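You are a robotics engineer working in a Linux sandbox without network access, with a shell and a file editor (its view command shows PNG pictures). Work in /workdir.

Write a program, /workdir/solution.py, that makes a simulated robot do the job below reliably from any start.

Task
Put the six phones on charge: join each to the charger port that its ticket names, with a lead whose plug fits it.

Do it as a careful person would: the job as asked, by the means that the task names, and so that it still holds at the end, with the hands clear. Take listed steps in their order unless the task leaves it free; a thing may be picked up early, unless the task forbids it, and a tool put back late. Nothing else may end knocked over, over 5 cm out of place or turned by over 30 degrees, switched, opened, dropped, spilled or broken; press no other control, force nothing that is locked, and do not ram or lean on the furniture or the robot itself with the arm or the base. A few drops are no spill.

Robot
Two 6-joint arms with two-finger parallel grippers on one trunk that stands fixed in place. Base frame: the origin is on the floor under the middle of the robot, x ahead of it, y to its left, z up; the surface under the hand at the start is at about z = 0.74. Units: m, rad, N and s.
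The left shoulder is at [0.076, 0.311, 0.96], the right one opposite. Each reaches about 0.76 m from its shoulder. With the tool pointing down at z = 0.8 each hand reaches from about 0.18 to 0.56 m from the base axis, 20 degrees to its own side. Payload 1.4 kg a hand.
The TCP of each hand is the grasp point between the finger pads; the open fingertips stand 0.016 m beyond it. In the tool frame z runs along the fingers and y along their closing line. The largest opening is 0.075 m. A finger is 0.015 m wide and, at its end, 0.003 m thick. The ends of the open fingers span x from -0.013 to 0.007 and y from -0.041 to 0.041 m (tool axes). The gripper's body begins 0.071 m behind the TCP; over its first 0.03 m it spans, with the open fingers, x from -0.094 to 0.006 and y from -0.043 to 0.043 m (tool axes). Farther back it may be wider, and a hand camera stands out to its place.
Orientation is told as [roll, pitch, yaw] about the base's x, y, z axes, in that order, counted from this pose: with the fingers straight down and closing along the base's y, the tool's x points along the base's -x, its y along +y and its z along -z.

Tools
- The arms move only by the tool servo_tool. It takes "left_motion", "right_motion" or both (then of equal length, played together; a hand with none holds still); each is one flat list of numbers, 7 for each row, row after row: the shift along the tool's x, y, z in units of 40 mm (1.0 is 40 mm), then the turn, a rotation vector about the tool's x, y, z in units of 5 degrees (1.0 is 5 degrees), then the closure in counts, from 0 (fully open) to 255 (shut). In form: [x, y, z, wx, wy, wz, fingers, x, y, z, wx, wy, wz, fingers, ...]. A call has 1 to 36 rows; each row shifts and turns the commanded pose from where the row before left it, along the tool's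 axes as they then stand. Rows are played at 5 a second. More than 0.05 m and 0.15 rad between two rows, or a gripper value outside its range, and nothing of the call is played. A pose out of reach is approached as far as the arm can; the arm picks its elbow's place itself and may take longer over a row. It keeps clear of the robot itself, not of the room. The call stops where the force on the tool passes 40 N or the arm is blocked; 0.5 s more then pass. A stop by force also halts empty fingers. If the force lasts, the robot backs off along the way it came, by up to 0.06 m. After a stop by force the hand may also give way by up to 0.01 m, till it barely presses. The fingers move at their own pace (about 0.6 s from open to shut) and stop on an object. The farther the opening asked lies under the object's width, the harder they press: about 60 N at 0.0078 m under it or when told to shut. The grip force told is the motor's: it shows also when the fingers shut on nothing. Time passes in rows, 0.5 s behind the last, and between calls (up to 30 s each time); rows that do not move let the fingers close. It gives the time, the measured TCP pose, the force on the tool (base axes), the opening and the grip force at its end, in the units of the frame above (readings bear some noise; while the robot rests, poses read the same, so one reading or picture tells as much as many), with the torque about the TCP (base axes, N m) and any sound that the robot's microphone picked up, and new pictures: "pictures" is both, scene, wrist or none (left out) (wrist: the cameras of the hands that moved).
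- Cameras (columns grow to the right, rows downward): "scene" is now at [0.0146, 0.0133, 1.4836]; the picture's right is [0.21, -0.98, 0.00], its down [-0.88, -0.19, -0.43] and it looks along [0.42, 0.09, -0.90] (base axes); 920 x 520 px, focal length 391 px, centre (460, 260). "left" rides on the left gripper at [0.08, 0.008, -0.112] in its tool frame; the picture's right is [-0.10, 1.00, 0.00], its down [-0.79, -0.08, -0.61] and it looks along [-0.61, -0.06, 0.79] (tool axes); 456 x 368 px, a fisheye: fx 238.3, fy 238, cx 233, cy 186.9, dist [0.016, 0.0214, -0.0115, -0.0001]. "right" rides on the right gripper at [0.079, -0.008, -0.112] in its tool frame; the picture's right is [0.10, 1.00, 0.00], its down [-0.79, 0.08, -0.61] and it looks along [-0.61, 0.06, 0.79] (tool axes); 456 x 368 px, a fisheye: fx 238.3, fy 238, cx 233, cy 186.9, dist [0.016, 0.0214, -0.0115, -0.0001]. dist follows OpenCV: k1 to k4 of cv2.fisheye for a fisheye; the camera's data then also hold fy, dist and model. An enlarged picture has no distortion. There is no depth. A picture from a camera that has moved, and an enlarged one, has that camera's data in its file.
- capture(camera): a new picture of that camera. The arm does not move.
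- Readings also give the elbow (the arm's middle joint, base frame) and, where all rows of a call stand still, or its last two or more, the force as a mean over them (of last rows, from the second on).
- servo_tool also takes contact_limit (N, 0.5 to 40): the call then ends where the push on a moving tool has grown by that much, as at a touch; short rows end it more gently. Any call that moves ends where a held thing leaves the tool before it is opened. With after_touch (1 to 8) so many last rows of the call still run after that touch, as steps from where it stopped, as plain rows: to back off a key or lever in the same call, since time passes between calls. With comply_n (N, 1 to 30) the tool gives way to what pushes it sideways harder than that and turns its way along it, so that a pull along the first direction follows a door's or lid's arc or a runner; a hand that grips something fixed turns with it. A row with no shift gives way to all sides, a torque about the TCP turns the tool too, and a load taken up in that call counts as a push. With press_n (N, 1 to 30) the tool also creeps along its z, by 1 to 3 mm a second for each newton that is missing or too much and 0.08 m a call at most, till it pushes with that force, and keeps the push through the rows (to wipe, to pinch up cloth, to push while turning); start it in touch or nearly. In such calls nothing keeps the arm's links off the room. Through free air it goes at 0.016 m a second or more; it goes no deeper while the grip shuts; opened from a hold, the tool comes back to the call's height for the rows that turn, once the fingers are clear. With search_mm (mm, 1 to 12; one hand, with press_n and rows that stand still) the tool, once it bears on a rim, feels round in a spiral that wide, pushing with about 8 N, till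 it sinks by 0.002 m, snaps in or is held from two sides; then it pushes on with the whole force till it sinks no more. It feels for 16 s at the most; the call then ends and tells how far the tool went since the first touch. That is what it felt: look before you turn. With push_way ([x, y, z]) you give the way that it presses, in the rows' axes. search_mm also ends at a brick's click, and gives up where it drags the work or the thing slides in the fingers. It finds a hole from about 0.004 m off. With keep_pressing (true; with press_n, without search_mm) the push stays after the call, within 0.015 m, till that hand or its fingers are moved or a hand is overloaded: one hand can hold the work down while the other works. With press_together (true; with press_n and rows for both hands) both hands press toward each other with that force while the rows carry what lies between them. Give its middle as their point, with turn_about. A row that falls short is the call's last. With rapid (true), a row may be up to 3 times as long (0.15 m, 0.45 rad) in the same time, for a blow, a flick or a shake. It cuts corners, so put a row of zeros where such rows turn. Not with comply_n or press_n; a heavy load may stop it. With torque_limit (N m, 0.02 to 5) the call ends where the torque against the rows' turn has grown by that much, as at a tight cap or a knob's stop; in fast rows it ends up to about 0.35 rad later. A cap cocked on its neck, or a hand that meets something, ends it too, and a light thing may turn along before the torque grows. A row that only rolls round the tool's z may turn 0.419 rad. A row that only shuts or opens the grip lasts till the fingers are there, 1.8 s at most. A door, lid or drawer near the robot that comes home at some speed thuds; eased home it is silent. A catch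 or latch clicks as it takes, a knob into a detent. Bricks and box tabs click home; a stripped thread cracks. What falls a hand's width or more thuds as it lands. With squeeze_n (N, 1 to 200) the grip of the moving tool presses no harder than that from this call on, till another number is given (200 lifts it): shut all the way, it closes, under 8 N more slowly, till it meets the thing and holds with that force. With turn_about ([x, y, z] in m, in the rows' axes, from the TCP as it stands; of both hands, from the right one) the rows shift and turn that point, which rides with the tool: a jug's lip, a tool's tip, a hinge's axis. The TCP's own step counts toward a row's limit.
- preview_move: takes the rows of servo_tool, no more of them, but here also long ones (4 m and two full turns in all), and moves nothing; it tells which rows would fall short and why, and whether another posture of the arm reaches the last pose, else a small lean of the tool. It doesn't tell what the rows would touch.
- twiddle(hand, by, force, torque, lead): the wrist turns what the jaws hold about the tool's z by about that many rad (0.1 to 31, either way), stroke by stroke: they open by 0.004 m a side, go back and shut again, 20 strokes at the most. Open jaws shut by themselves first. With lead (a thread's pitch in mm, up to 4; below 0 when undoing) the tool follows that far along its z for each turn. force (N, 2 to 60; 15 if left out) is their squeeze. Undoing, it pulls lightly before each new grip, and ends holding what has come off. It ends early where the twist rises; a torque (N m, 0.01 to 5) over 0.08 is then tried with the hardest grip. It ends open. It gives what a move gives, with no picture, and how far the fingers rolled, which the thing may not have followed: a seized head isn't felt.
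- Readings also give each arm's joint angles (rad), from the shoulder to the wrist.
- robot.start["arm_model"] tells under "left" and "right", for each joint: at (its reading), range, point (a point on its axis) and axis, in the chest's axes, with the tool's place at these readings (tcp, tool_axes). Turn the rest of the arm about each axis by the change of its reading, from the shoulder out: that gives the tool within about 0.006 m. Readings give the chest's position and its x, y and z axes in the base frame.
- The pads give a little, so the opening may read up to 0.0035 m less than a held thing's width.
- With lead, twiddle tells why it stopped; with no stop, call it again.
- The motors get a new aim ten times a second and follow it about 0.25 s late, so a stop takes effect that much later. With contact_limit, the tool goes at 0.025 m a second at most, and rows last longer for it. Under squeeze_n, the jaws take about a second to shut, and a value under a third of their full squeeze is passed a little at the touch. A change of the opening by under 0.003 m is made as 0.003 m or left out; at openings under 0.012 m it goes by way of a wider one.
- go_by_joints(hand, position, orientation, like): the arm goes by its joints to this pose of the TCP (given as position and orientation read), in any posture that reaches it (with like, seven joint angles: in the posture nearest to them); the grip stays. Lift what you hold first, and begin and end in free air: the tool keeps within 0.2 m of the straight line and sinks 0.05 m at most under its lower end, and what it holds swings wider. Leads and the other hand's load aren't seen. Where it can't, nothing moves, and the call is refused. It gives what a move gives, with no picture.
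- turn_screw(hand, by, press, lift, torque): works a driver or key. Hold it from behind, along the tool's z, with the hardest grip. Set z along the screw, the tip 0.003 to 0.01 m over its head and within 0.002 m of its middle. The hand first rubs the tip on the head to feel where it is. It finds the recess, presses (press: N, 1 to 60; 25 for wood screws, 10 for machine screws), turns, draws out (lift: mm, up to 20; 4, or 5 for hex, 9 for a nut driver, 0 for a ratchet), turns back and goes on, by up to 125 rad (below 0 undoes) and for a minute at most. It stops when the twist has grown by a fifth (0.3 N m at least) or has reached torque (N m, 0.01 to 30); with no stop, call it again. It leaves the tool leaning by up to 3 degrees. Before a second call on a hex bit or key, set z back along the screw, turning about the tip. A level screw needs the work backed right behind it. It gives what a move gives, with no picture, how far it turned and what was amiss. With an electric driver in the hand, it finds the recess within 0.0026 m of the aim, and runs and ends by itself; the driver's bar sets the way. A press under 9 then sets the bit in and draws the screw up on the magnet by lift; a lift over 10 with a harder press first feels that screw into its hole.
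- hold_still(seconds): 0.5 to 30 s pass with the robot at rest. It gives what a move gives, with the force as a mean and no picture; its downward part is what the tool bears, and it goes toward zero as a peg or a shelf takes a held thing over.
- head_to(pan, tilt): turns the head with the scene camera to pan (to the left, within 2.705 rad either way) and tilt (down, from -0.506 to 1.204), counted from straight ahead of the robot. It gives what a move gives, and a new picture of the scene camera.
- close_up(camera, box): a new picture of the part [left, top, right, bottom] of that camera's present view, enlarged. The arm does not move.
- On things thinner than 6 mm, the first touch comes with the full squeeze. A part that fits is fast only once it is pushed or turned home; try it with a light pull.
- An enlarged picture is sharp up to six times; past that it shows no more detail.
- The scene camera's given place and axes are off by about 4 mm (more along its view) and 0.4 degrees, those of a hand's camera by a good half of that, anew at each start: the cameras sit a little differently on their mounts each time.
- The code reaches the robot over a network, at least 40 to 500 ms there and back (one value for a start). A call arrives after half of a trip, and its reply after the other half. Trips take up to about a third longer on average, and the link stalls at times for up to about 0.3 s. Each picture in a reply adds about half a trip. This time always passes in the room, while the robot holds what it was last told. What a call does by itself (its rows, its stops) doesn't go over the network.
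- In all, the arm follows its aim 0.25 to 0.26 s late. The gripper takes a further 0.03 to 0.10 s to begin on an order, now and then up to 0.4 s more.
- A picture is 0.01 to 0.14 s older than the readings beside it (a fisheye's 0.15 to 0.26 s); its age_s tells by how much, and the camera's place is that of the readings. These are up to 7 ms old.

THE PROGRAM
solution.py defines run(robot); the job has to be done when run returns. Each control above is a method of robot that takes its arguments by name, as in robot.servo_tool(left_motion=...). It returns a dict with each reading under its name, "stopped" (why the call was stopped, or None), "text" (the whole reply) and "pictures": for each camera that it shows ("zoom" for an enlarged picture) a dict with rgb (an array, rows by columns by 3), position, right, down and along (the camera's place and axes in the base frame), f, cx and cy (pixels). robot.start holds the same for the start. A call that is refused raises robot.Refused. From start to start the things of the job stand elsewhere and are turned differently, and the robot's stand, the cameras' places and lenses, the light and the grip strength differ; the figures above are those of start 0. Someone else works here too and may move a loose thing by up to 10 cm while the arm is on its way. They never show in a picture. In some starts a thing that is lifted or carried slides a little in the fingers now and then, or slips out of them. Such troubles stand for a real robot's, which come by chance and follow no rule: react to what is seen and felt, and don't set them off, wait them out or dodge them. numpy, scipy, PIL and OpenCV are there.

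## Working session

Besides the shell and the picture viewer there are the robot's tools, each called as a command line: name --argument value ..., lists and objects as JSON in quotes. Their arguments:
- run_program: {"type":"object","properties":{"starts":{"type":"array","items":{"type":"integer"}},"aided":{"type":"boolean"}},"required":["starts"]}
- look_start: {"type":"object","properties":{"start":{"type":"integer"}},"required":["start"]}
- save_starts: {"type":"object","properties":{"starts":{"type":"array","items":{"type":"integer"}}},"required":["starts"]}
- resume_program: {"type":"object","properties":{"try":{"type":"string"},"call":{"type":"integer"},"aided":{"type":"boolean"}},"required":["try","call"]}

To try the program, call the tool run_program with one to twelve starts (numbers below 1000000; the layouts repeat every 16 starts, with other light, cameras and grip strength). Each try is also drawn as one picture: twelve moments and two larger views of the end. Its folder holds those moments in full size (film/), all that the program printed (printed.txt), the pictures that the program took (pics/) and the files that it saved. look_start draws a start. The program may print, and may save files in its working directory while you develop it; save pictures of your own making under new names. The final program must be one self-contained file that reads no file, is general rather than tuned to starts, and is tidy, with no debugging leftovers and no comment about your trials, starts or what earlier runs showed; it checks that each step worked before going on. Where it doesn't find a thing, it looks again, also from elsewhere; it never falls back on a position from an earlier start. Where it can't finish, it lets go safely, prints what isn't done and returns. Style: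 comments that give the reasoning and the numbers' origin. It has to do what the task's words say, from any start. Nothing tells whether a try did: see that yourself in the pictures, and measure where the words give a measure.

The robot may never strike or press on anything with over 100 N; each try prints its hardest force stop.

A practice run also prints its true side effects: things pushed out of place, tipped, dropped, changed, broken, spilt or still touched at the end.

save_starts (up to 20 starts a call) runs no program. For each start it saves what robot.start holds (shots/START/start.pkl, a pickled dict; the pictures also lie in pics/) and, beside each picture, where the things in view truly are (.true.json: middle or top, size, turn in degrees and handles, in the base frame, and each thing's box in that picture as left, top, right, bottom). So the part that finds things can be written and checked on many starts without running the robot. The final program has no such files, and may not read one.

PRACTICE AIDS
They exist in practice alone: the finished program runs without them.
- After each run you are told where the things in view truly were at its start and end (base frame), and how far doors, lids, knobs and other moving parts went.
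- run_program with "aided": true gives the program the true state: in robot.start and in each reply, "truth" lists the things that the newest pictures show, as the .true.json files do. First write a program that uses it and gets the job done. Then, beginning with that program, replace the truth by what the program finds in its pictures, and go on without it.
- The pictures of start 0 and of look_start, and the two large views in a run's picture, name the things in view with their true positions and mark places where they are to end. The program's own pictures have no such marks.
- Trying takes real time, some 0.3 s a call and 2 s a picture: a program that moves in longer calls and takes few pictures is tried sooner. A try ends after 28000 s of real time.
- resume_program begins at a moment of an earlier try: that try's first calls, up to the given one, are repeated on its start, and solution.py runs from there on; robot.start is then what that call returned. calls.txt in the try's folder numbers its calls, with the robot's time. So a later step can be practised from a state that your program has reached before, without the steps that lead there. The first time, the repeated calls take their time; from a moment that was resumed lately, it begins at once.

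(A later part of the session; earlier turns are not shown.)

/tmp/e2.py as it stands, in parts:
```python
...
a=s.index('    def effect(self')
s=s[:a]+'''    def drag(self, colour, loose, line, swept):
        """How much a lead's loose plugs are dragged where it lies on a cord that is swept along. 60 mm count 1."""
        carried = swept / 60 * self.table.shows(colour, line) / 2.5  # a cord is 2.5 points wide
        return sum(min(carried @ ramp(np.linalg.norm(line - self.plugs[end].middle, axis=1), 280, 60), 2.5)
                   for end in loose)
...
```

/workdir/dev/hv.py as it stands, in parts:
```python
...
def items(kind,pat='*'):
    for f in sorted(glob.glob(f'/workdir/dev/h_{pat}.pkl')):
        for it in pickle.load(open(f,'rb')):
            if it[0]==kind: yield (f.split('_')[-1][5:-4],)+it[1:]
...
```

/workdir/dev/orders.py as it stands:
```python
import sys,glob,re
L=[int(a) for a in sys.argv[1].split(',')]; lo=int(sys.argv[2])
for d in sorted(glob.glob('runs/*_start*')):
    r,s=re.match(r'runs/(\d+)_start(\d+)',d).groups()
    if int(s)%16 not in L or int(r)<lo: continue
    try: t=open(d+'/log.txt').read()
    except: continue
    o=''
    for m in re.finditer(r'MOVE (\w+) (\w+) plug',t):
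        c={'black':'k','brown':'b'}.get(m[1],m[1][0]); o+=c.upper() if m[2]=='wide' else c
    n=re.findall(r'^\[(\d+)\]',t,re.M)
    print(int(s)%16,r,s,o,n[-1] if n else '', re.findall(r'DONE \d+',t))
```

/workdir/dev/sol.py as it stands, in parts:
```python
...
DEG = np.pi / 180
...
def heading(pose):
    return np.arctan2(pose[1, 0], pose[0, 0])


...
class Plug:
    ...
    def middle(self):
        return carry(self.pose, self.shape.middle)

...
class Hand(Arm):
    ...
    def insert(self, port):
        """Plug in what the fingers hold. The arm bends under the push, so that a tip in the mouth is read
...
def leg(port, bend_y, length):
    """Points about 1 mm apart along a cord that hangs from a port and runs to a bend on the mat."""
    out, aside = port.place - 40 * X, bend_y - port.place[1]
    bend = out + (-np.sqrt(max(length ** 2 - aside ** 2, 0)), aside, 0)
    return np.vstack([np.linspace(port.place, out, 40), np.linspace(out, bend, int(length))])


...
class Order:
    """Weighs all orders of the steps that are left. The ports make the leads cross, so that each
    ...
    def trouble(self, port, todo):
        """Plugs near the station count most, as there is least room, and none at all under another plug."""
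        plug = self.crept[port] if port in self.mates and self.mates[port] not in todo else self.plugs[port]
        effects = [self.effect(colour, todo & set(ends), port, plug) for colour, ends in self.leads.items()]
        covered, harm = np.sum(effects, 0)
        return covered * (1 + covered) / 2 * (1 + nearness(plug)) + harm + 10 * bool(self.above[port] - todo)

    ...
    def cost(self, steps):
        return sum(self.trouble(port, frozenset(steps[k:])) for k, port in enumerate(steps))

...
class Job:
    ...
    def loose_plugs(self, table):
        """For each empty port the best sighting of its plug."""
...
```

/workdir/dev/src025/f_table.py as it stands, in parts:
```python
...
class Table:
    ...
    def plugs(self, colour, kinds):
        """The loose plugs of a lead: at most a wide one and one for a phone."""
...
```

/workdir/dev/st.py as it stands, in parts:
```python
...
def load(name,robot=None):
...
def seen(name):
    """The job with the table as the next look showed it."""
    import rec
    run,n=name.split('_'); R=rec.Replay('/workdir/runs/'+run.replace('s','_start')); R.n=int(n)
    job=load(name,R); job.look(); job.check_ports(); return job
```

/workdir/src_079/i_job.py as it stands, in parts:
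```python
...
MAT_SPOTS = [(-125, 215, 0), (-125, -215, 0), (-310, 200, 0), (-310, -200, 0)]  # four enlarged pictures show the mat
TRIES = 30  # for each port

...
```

```bash
cd /workdir && sed -n 30,60p dev/dump.py; ls dev/*.py | tr '\n' ' '; ls dev/states | wc -l; ls dev/states | sed 's/_.*//' | sort -u | tr '\n' ' '; python3 dev/orders.py 0,2,3,4,5,6,7,8,9,10,11,12,13,14,15 65 | sort -n | cut -c1-60
```

```text
        _f(self)
    def next_port(self,plugs,_f=M.__dict__.setdefault('_np',M.Job.next_port)):
        port=_f(self,plugs)
        steps.append(dict(n=R.n-4,filled={p.name:p.colour for p in job.head.station.filled()},leads={c:[(p.name,p.kind,p.place[1]) for p in ps] for c,ps in job.leads.items()},cords={c:p.astype(np.float32) for c,p in job.table.cords.items()},chosen=port.name,
            plugs={port.name:(p.colour,p.kind,p.pose.copy(),p.quality) for port,p in plugs.items()}))
        return port
    M.Job.look=look; M.Job.next_port=next_port
    try:
        job.prepare(); job.work()
    except SystemExit as e: print(name,e)
    pickle.dump(faces,open(f'dev/states/{name}_faces.pkl','wb'))
    pickle.dump(devs,open(f'dev/states/{name}_devs.pkl','wb'))
    pickle.dump(steps,open(f'dev/states/{name}_steps.pkl','wb')); print(name,len(steps),R.n,flush=True)
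dev/att.py dev/ba.py dev/ba0.py dev/ba2.py dev/ba3.py dev/build.py dev/calls.py dev/creep.py dev/dbg.py dev/dump.py dev/ed.py dev/ends.py dev/ev.py dev/ev2.py dev/exp.py dev/expo.py dev/feat.py dev/final.py dev/final_034.py dev/final_053.py dev/final_059.py dev/final_066.py dev/final_073.py dev/final_077.py dev/final_078.py dev/final_079.py dev/final_out.py dev/first.py dev/firsts.py dev/forced.py dev/foreign.py dev/gain.py dev/geo.py dev/half.py dev/helds.py dev/hv.py dev/hyb.py dev/irl.py dev/irlfit.py dev/irlsearch.py dev/kfit.py dev/kfit2.py dev/known.py dev/lay.py dev/mont.py dev/old.py dev/old077.py dev/old078.py dev/old36.py dev/old42.py dev/old43.py dev/order.py dev/order2.py dev/order3.py dev/order4.py dev/orders.py dev/overl.py dev/overl2.py dev/peek.py dev/pics.py dev/pinpush.py dev/pins.py dev/plans.py dev/plot.py dev/pops.py dev/pushes.py dev/rec.py dev/replay.py dev/resume.py dev/resume2.py dev/seg.py dev/series.py dev/sheet.py dev/sol.py dev/sol025.py dev/sol032.py dev/sol033b.py dev/sol061.py dev/st.py dev/steps.py dev/t1.py dev/t10.py dev/t11.py dev/t12.py dev/t13.py dev/t14.py dev/t15.py dev/t16.py dev/t17.py dev/t18.py dev/t19.py dev/t2.py dev/t20.py dev/t21.py dev/t22.py dev/t23.py dev/t24.py dev/t25.py dev/t26.py dev/t3.py dev/t4.py dev/t5.py dev/t6.py dev/t7.py dev/t8.py dev/t9.py dev/tick.py dev/weave.py dev/wrapper.py 1111
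035s33 035s35 035s37 035s39 035s41 035s42 035s43 035s44 035s45 035s46 035s47 035s56 036s49 036s51 036s53 036s55 036s57 036s58 036s59 036s60 036s61 036s62 042s64 042s65 042s66 042s67 042s68 042s69 042s70 042s71 042s72 042s73 042s76 042s78 043s75 043s77 043s79 043s83 043s84 043s87 043s89 043s92 055s195 055s215 061s326 065s345 069s377 069s382 069s398 creep.npy first0.pkl first1.pkl first10.pkl first11.pkl first12.pkl first13.pkl first14.pkl first15.pkl first2.pkl first3.pkl first4.pkl first5.pkl first6.pkl first7.pkl first8.pkl first9.pkl one048s100.pkl one048s101.pkl one048s103.pkl one048s105.pkl one048s108.pkl one048s110.pkl one048s113.pkl one048s116.pkl one048s119.pkl one048s121.pkl one048s97.pkl one048s99.pkl one049s128.pkl one049s130.pkl one049s131.pkl one049s133.pkl one049s134.pkl one049s135.pkl one049s136.pkl one049s138.pkl one049s139.pkl one049s140.pkl one049s141.pkl one049s143.pkl one054s163.pkl one054s165.pkl one054s166.pkl one054s167.pkl one054s168.pkl one054s171.pkl one054s172.pkl one054s173.pkl one054s175.pkl one054s179.pkl one054s183.pkl one054s188.pkl one055s177.pkl one055s181.pkl one055s182.pkl one055s187.pkl one055s190.pkl one055s191.pkl one055s195.pkl one055s197.pkl one055s199.pkl one055s213.pkl one055s215.pkl one055s231.pkl one061s320.pkl one061s321.pkl one061s323.pkl one061s324.pkl one061s326.pkl one061s327.pkl one061s329.pkl one061s330.pkl one061s332.pkl one061s333.pkl one061s334.pkl one061s335.pkl one065s337.pkl one065s338.pkl one065s339.pkl one065s342.pkl one065s343.pkl one065s345.pkl one065s346.pkl one065s347.pkl one065s348.pkl one065s349.pkl one065s350.pkl one065s351.pkl 0 069 384 WBYywbPpKtTk 507 ['DONE 12']
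0 078 480 WBYywbPpWKtTk 551 ['DONE 12']
2 065 338 pWwPTktKBYby 512 ['DONE 12']
2 078 482 pWwPTktKBYby 500 ['DONE 12']
2 080 498 pWwPTktKBYby 506 ['DONE 12']
3 065 339 TktwPpWKBYyb 501 ['DONE 12']
3 078 483 TktwPpWKBYyb 520 ['DONE 12']
3 080 499 TktwPpWKBYyb 497 ['DONE 12']
4 069 372 tTPpWBwYbyKk 495 ['DONE 12']
4 078 484 tTpPWBwYbyKkk 524 ['DONE 12']
4 080 500 tTpPWBwYbyKk 514 ['DONE 12']
5 077 421 tpWBwPTYybKkk 513 ['DONE 12']
5 080 501 tpWBwPTYybKkk 516 ['DONE 12']
6 065 342 btpWBwPkTKYy 503 ['DONE 12']
6 077 422 btpWBwPkTKYyb 545 ['DONE 12']
6 080 502 btpWBwPkTKYy 507 ['DONE 12']
7 065 343 WwktTTtTPppppppWKBYyb 652 ['DONE 12']
7 069 375 WwBYybtPTpKk 499 ['DONE 12']
7 069 391 WwktTTPpKBYyb 515 ['DONE 12']
7 077 423 WwBYybtkPTpK 495 ['DONE 12']
7 080 503 WwBYybtPTpKkY 515 ['DONE 12']
8 078 488 pWBwwPYybTktK 611 ['DONE 12']
8 080 1000 pWBwPYybTktK 497 ['DONE 12']
9 065 345 pybwWWBBBBBBPYTtKkkk 745 ['DONE 12']
9 067 345 B 50 ['DONE 5']
9 068 345 B 35 ['DONE 5']
9 069 377 pWybwBBBwPYTtKkkkkk 673 ['DONE 12']
9 069 393 pWybwBBwPYTtKkkk 567 ['DONE 12']
9 072 377 kk 67 ['DONE 12']
9 075 377 k 642 ['DONE 12']
9 076 345 k 690 ['DONE 12']
9 077 425 pWybBBwwPYTtKk 545 ['DONE 12']
9 077 441 pWybwBBBwPYKttTk 555 ['DONE 12']
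9 077 457 pWybwBwBPYTtKkkk 588 ['DONE 12']
9 080 505 pWybwBwBPYKkTTtT 574 ['DONE 12']
10 065 346 wPpWKTtTkkYybB 674 ['DONE 12']
10 069 378 wpPWKTttkYybB 592 ['DONE 12']
10 078 490 wpPWKTtkYybB 526 ['DONE 12']
11 065 347 WBwbPpktTKYy 498 ['DONE 12']
11 078 491 WBwbPpktTKYy 513 ['DONE 12']
12 065 348 PtpTWWwbBBBYykK 560 ['DONE 12']
12 069 380 PtpTWWwbBBYykK 541 ['DONE 12']
12 078 492 PtpTWWwbBBBYykK 594 ['DONE 12']
13 065 349 PtpTWBybwYKk 568 ['DONE 12']
13 078 493 PtpTWBybwYKk 505 ['DONE 12']
14 065 350 PpwWWWBYbytTKKk 565 ['DONE 12']
14 069 382 PpwWWWBYbytTKKk 582 ['DONE 12']
14 069 398 PpwWWWWWBYbytTKk 623 ['DONE 12']
14 070 382 k 583 ['DONE 12']
14 071 382 kk 65 ['DONE 12']
14 077 430 PpwWWWBYbytTKKkk 640 ['DONE 12']
14 077 446 PpwWWWWWWBYbytTKKkk 636 ['DONE 12']
14 077 462 PpwWWWBYbytTKkk 566 ['DONE 12']
14 080 510 PpwWWWBYbytTKkk 571 ['DONE 12']
15 065 351 PWpwBYbyKtTk 493 ['DONE 12']
15 078 495 PWpwBYbyKtTkkktktk 638 ['DONE 12']
15 080 511 PWpwBYbyKtTk 538 ['DONE 12']
```

```bash
cd /workdir && cat dev/firsts.py dev/st.py | head -70; (time python3 dev/dump.py sol runs/080_start513 & python3 dev/dump.py sol runs/080_start481; wait) 2>&1 | tail -8
```

```text
"""Caches each layout's job state at its first plan."""
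import sys,pickle; sys.path.insert(0,'/workdir/dev')
import sol as M, rec
M.DBG=M.SHOW=lambda *a:None
class P(pickle.Pickler):
    def persistent_id(s,o):
        if isinstance(o,rec.Replay): return 'robot'
for run in sys.argv[1:]:
    R=rec.Replay('/workdir/runs/'+run.replace('s','_start')); job=M.Job(R); job.mishaps=None
    job.prepare(); job.look(); job.plugs=job.loose_plugs(job.table); job.head.overview.rgb=None
    for v in job.table.views: v.rgb=None
    for h in job.hands: h.lens=None
    P(open(f'dev/states/first{int(run.split("s")[1])%16}.pkl','wb')).dump(job); print(run,end=' ',flush=True)
"""Load a saved job state into the current module."""
import sys,pickle; sys.path.insert(0,'/workdir/dev')
import sol, numpy as np
def load(name,robot=None):
    class U(pickle.Unpickler):
        def find_class(s,m,n): return super().find_class('sol' if m.startswith('old') else m,n)
        def persistent_load(s,i): return robot if i=='robot' else None
    job=U(open(f'/workdir/dev/states/{name}.pkl','rb')).load()
    if not hasattr(job,'looped'): job.looped={c:ends[0].place[1]>0 for c,ends in job.leads.items()}
    job.__dict__.setdefault('nudges',sol.Counter()); job.__dict__.setdefault('plan',[]); job.__dict__.setdefault('laid_out',set()); job.mishaps=(sol.Setback,getattr(robot,'Refused',sol.Setback))
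    for h in job.hands: h.__dict__.setdefault('leaning',1)
    return job
def seen(name):
    """The job with the table as the next look showed it."""
    import rec
    run,n=name.split('_'); R=rec.Replay('/workdir/runs/'+run.replace('s','_start')); R.n=int(n)
    job=load(name,R); job.look(); job.check_ports(); return job
080s513 diverged at 517: servo_tool vs close_up
080s513 14 517

real	1m10.835s
user	1m8.890s
sys	0m0.649s
080s481 diverged at 409: servo_tool vs close_up
080s481 12 409
```

```bash
cd /workdir && cat > dev/o1.py <<'E'
import sys; sys.path.insert(0,'/workdir/dev')
import sol as M, st, numpy as np, glob
from sol import *
M.DBG=M.SHOW=lambda *a:None
def code(p): c={'black':'k','brown':'b'}.get(p.colour,p.colour[0]); return c.upper() if p.kind=='wide' else c
for name in sys.argv[1:]:
    job=st.seen(name); plugs=job.loose_plugs(job.table); o=Order(job.table,job.leads,job.looped,plugs)
    print(name,{code(p):(p.middle.round()[:2].tolist(),round(heading(p.pose)/DEG)) for p in plugs.values()}, {c:bool(v) for c,v in job.looped.items()})
    for steps in sorted(permutations(plugs),key=o.cost)[:10]:
        print(' ',''.join(code(plugs[p]) for p in steps),'%.1f'%o.cost(steps),' '.join('%.1f'%o.trouble(p,frozenset(steps[k:])) for k,p in enumerate(steps)))
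E
ls dev/states | grep 080s513 | tr '\n' ' '; python3 dev/o1.py 080s513_345 080s513_384
```

```text
080s513_122.pkl 080s513_158.pkl 080s513_198.pkl 080s513_233.pkl 080s513_272.pkl 080s513_311.pkl 080s513_345.pkl 080s513_384.pkl 080s513_422.pkl 080s513_43.pkl 080s513_438.pkl 080s513_458.pkl 080s513_492.pkl 080s513_81.pkl 080s513_devs.pkl 080s513_faces.pkl 080s513_steps.pkl 080s513_345 {'K': ([-123.0, 282.0], 27), 'k': ([-101.0, 246.0], 28), 'T': ([-107.0, 192.0], -25), 't': ([-126.0, 151.0], -19)} {'black': True, 'white': False, 'teal': True, 'pink': True, 'brown': False, 'yellow': False}
  tTKk 3.7 0.5 1.1 0.2 1.9
  TtKk 4.6 1.0 1.6 0.2 1.9
  tKTk 5.6 0.5 2.5 0.6 1.9
  tKkT 6.2 0.5 2.5 1.9 1.3
  TKtk 7.1 1.0 2.6 1.7 1.9
  KtTk 7.9 4.9 0.5 0.6 1.9
  TKkt 8.3 1.0 2.6 1.8 2.9
  KtkT 8.5 4.9 0.5 1.9 1.3
  KTtk 9.0 4.9 0.6 1.7 1.9
  tTkK 9.3 0.5 1.1 1.9 5.8
080s513_384 {'K': ([-123.0, 282.0], 26), 'k': ([-101.0, 246.0], 28), 'T': ([-107.0, 190.0], -21)} {'black': True, 'white': False, 'teal': True, 'pink': True, 'brown': False, 'yellow': False}
  TKk 2.6 0.5 0.2 1.9
  KTk 4.5 2.3 0.3 1.9
  KkT 5.7 2.3 2.3 1.1
  TkK 8.0 0.5 1.9 5.6
  kTK 8.7 2.3 0.8 5.6
  kKT 10.5 2.3 7.1 1.1
```

```bash
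cd /workdir && cat dev/first.py dev/forced.py | head -70; ls -la dev/states/first1.pkl; python3 - <<'E'
import pickle,numpy as np,glob,sys
sys.path.insert(0,'dev')
import matplotlib
print(matplotlib.__version__)
E
```

```text
import sys,pickle,os; sys.path.insert(0,'/workdir/dev')
import sol,rec
sol.DBG=lambda *a:None; sol.SHOW=lambda *a:None
class P(pickle.Pickler):
    def persistent_id(s,o):
        if isinstance(o,rec.Replay): return 'robot'
for run in sys.argv[1:]:
    R=rec.Replay(run); name=os.path.basename(run).replace('_start','s'); job=sol.Job(R)
    try:
        job.head.survey() if False else None
        for hand in job.hands: hand.park()
        job.head.survey(); job.share_out(); job.plugs=job.loose_plugs(job.table)
    except BaseException as e: print(name,repr(e)[:80]); continue
    job.head.overview.rgb=None; job.table.views=None
    if len(job.plugs)==12: P(open(f'/workdir/dev/states/one{name}.pkl','wb')).dump(job)
    print(name,len(job.plugs),end='; ',flush=True)
import sys,time,os,pickle; sys.path.insert(0,'/workdir/dev')
import sol, numpy as np
from rec import Rec
import dbg
def code(p):
    t={'black':'k','brown':'b'}.get(p.colour,p.colour[0]); return t.upper() if p.kind=='wide' else t
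order=[]
def next_port(self,plugs):
    if not order:
        L=pickle.load(open('/workdir/dev/layouts.pkl','rb'))
        k=min(L,key=lambda k:np.median([np.linalg.norm(p.middle[:2]-L[k][code(p)]) for p in plugs.values() if code(p) in L[k]]))
        for l in open('/workdir/dev/orders.txt'):
            if int(l.split()[0])==k:
                try: os.mkdir('/workdir/dev/taken/'+l.strip().replace(' ','_'))
                except FileExistsError: continue
                order.extend(l.split()[1]); break
        sol.DBG('ORDER',k,''.join(order))
    return min(plugs,key=lambda port:order.index(code(plugs[port])))
def run(robot):
    robot=Rec(robot); dbg.install(robot,log=open('log.txt','w')); sol.TRIES=5; sol.Job.next_port=next_port
    sol.run(robot)
-rw-r--r-- 1 agent agent 18074823 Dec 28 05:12 dev/states/first1.pklTraceback (most recent call last):
  File "<stdin>", line 3, in <module>
ModuleNotFoundError: No module named 'matplotlib'
```

```bash
cd /workdir && cat > dev/vee.py <<'E'
import sys,glob,cv2,numpy as np; sys.path.insert(0,'dev')
import sol as M, st
job=st.load('080s513_422')
def curved(port,bend_y,length,c=90):
    aside=bend_y-port.place[1]; best=None
    t=np.linspace(0,1,60)[:,None]
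    for dx in np.arange(60,300,2):
        P=(1-t)**2*np.array([-28,0,0])+2*t*(1-t)*np.array([-min(c,dx),0,0])+t**2*np.array([-dx,aside,0])
        L=28+np.linalg.norm(np.diff(P,axis=0),axis=1).sum()
        if L>length+40: break
    return P+port.place
ims=[]
for r in sys.argv[1:]:
    f=sorted(glob.glob(f'runs/{r.replace("s","_start")}/ov/*plan*'))[-1]; im=cv2.imread(f)
    for c,ends in job.leads.items():
        m=np.mean([p.place[1] for p in ends])
        for p in ends:
            for pts,col in ((M.leg(p,m,M.LEG-M.LOOP*job.looped[c]),(0,0,255)),(curved(p,m,M.LEG-50*job.looped[c]),(255,128,0))):
                cv2.polylines(im,[np.c_[459-pts[:,1],59-pts[:,0]].round().astype(np.int32)],False,col,1,cv2.LINE_AA)
    ims.append(im[40:340,30:890])
cv2.imwrite('v/a.png',np.vstack([np.hstack(ims[k:k+2]) for k in range(0,len(ims),2)]))
E
python3 dev/vee.py 080s498 080s499 080s500 080s511 080s1000 080s513
```

```text
(no output)
```

View /workdir/v/a.png

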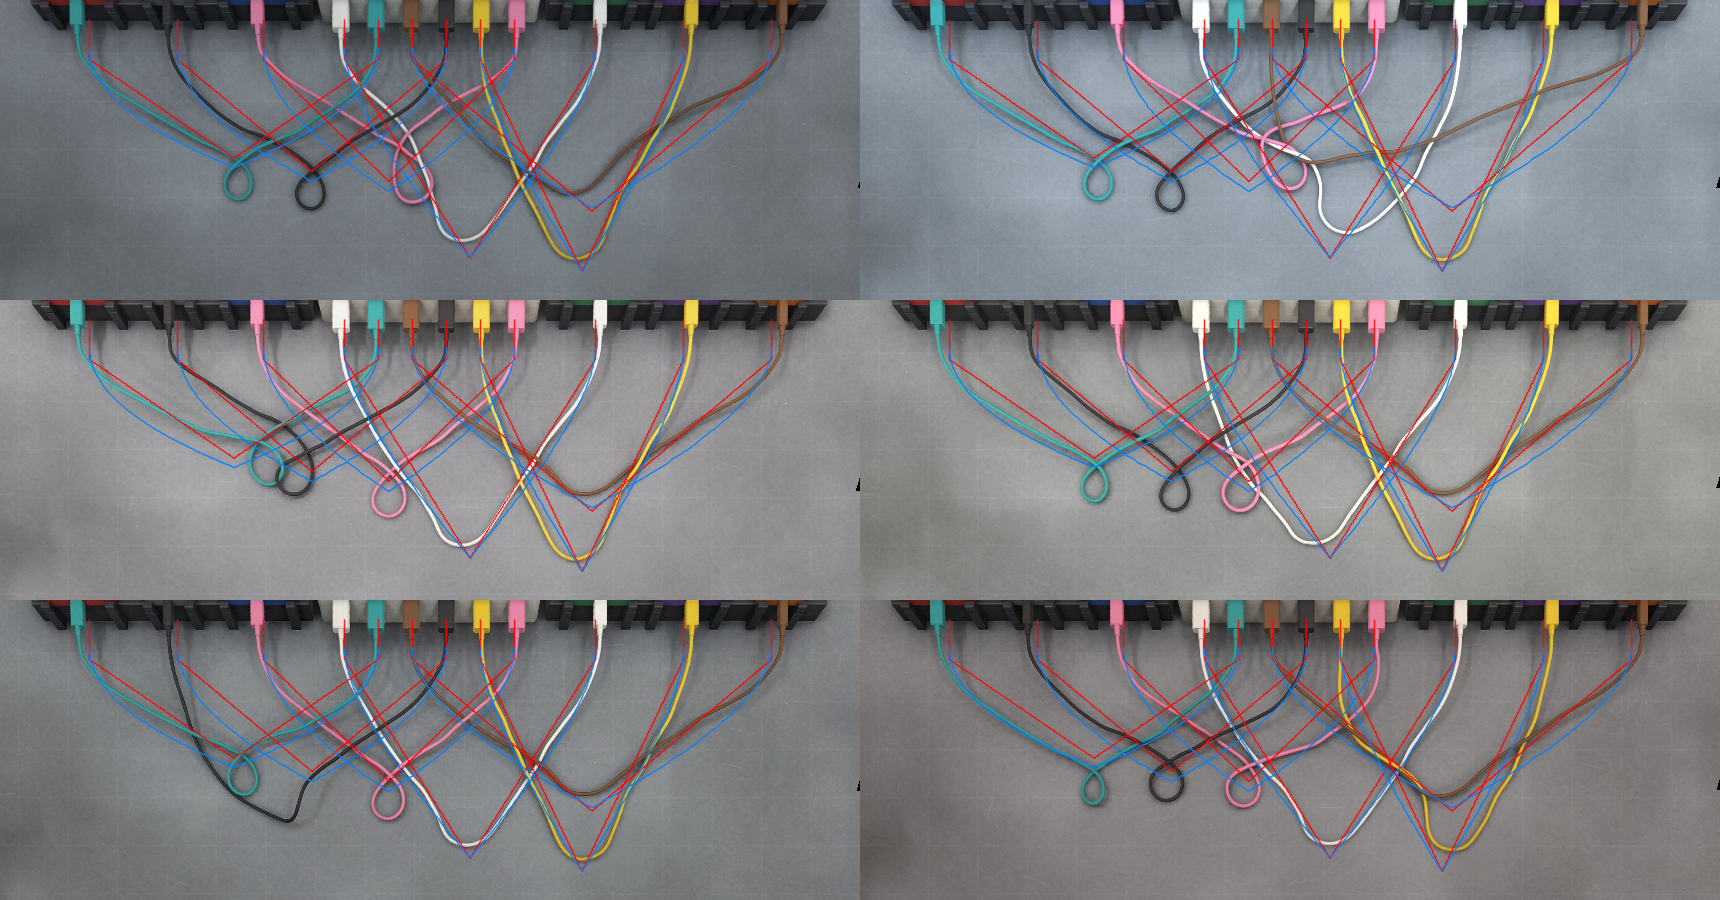

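```bash
cd /workdir && python3 dev/seg.py 080s513 588 606 '.*' | grep -v locate | cut -c1-220; grep -n "was stopped" -B22 -A6 src/e_arm.py; sed -n '596,602p' runs/080_start513/calls.txt | cut -c1-200
```

```text
[590] at charger port 1 white wide plug 1.00 x 0.3 a 0.2
[590] at phone 4 from the left white small plug 1.00 x -0.1 a -0.5
[590] at charger port 6 pink wide plug 1.00 x 0.1 a -0.4
[590] at phone 3 from the left pink small plug 1.00 x 0.4 a 0.4
[590] at charger port 5 yellow wide plug 1.00 x 0.4 a -0.1
[590] at charger port 3 brown wide plug 1.00 x 0.1 a 1.5
[590] at phone 5 from the left yellow small plug 1.00 x 0.3 a -0.5
[590] at phone 6 from the left brown pin plug 0.69 x 0.4 a -0.2
[590] at phone 1 from the left teal small plug 1.00 x 0.2 a 1.6
[590] at charger port 2 teal wide plug 1.00 x 0.3 a -0.1
[590] plan kK 12.0 kept 7.4
[590] MOVE black pin plug [-149. 216.] 60 phone 2 from the left ['l'] q0.90 land 0 slide 37 room -2
[590] NOTE tow left [-201. 152.] [-33. -30.] 5
[596] down [ 1.92 2.29 0.53 -0.46 0.34 0.49] z -1.43
[597] stopped: stopped in row 2 (left hand): the held thing left the tool; the commanded pose is now the measured one
[597] NOTE tow grip 2.5 3.5
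[598] stopped: stopped in row 1 (left hand): the held thing left the tool; the commanded pose is now the measured one
[599] SETBACK the arm was stopped
[606] at charger port 1 white wide plug 1.00 x 0.3 a 0.2
[606] at phone 4 from the left white small plug 1.00 x -0.1 a -0.5
[606] at charger port 6 pink wide plug 1.00 x 0.1 a -0.4
[606] at phone 3 from the left pink small plug 1.00 x 0.4 a 0.3
[606] at charger port 5 yellow wide plug 1.00 x 0.4 a -0.1
[606] at charger port 3 brown wide plug 1.00 x 0.1 a 1.5
[606] at phone 5 from the left yellow small plug 1.00 x 0.3 a -0.5
[606] at phone 6 from the left brown pin plug 0.69 x 0.4 a -0.2
[606] at phone 1 from the left teal small plug 1.00 x 0.2 a 1.6
[606] at charger port 2 teal wide plug 1.00 x 0.3 a -0.1
[606] plan kK 12.9 kept 12.9
161-        """The joint commands that leave the arm at `joints` after this travel."""
162-        way = np.clip(travel / 0.003, -1, 1)
163-        return joints + (LAG_UP - LAG_DOWN) / 2 + way * (LAG_UP + LAG_DOWN) / 2
164-
165-    def move(self, *goals, speed=30.0, hold=3):
166-        """Take the true tool through the goals along straight lines, at about so many mm a row.
167-        It slows down towards the end, as the links ring after a sudden stop."""
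168-        commands, pose, joints = [], self.pose, self.joints
169-        for goal in goals:
170-            six = as_six(inverse(pose) @ goal)
171-            count = int(max(np.linalg.norm(six[:3]) / speed, np.linalg.norm(six[3:]) / 0.11)) + 1
172-            parts = np.arange(1, count + 1) / count
173-            if goal is goals[-1]:
174-                parts = np.r_[parts[:-1], 1 - np.array([0.5, 0.2, 0.05, 0]) / count]
175-            for part, share in zip(parts, np.diff(parts, prepend=0)):
176-                following = self.joints_for(between(pose, goal, part), joints)
177-                if following is None:
178-                    raise Setback("out of reach")
179-                commands.append(self.chain.forward(self.lead(following, (following - joints) / share))[0])
180-                joints = following
181-            pose = goal
182-        if not self.play(commands, hold):
183:            raise Setback("the arm was stopped")
184-        # A free arm settles within 11 mm. It is so soft that a snag shows here long before it shows in the force.
185-        if hold and np.linalg.norm(self.pose[:3, 3] - pose[:3, 3]) > 15:
186-            raise Setback("the arm was held back")
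187-
188-    def press(self, goals, point, forces, towards=None, hold=0):
189-        """Lean on something at a point of the tool with one force after the other, at one goal or at one
596 824.9 s servo_tool
597 827.6 s servo_tool
598 828.5 s servo_tool
599 829.5 s servo_tool
600 830.5 s servo_tool
601 831.7 s servo_tool
602 833.3 s go_by_joints
```

```bash
cd /workdir && sed -i 's/^TRIES = 30  # for each port/TRIES = 40  # for each port; a plug that is caught in another lead'"'"'s loop may take a dozen tows/' src/i_job.py && grep -n '^TRIES' src/i_job.py && python3 dev/build.py && cp dev/wrapper.py solution.py
```

```text
6:TRIES = 40  # for each port; a plug that is caught in another lead's loop may take a dozen tows
```

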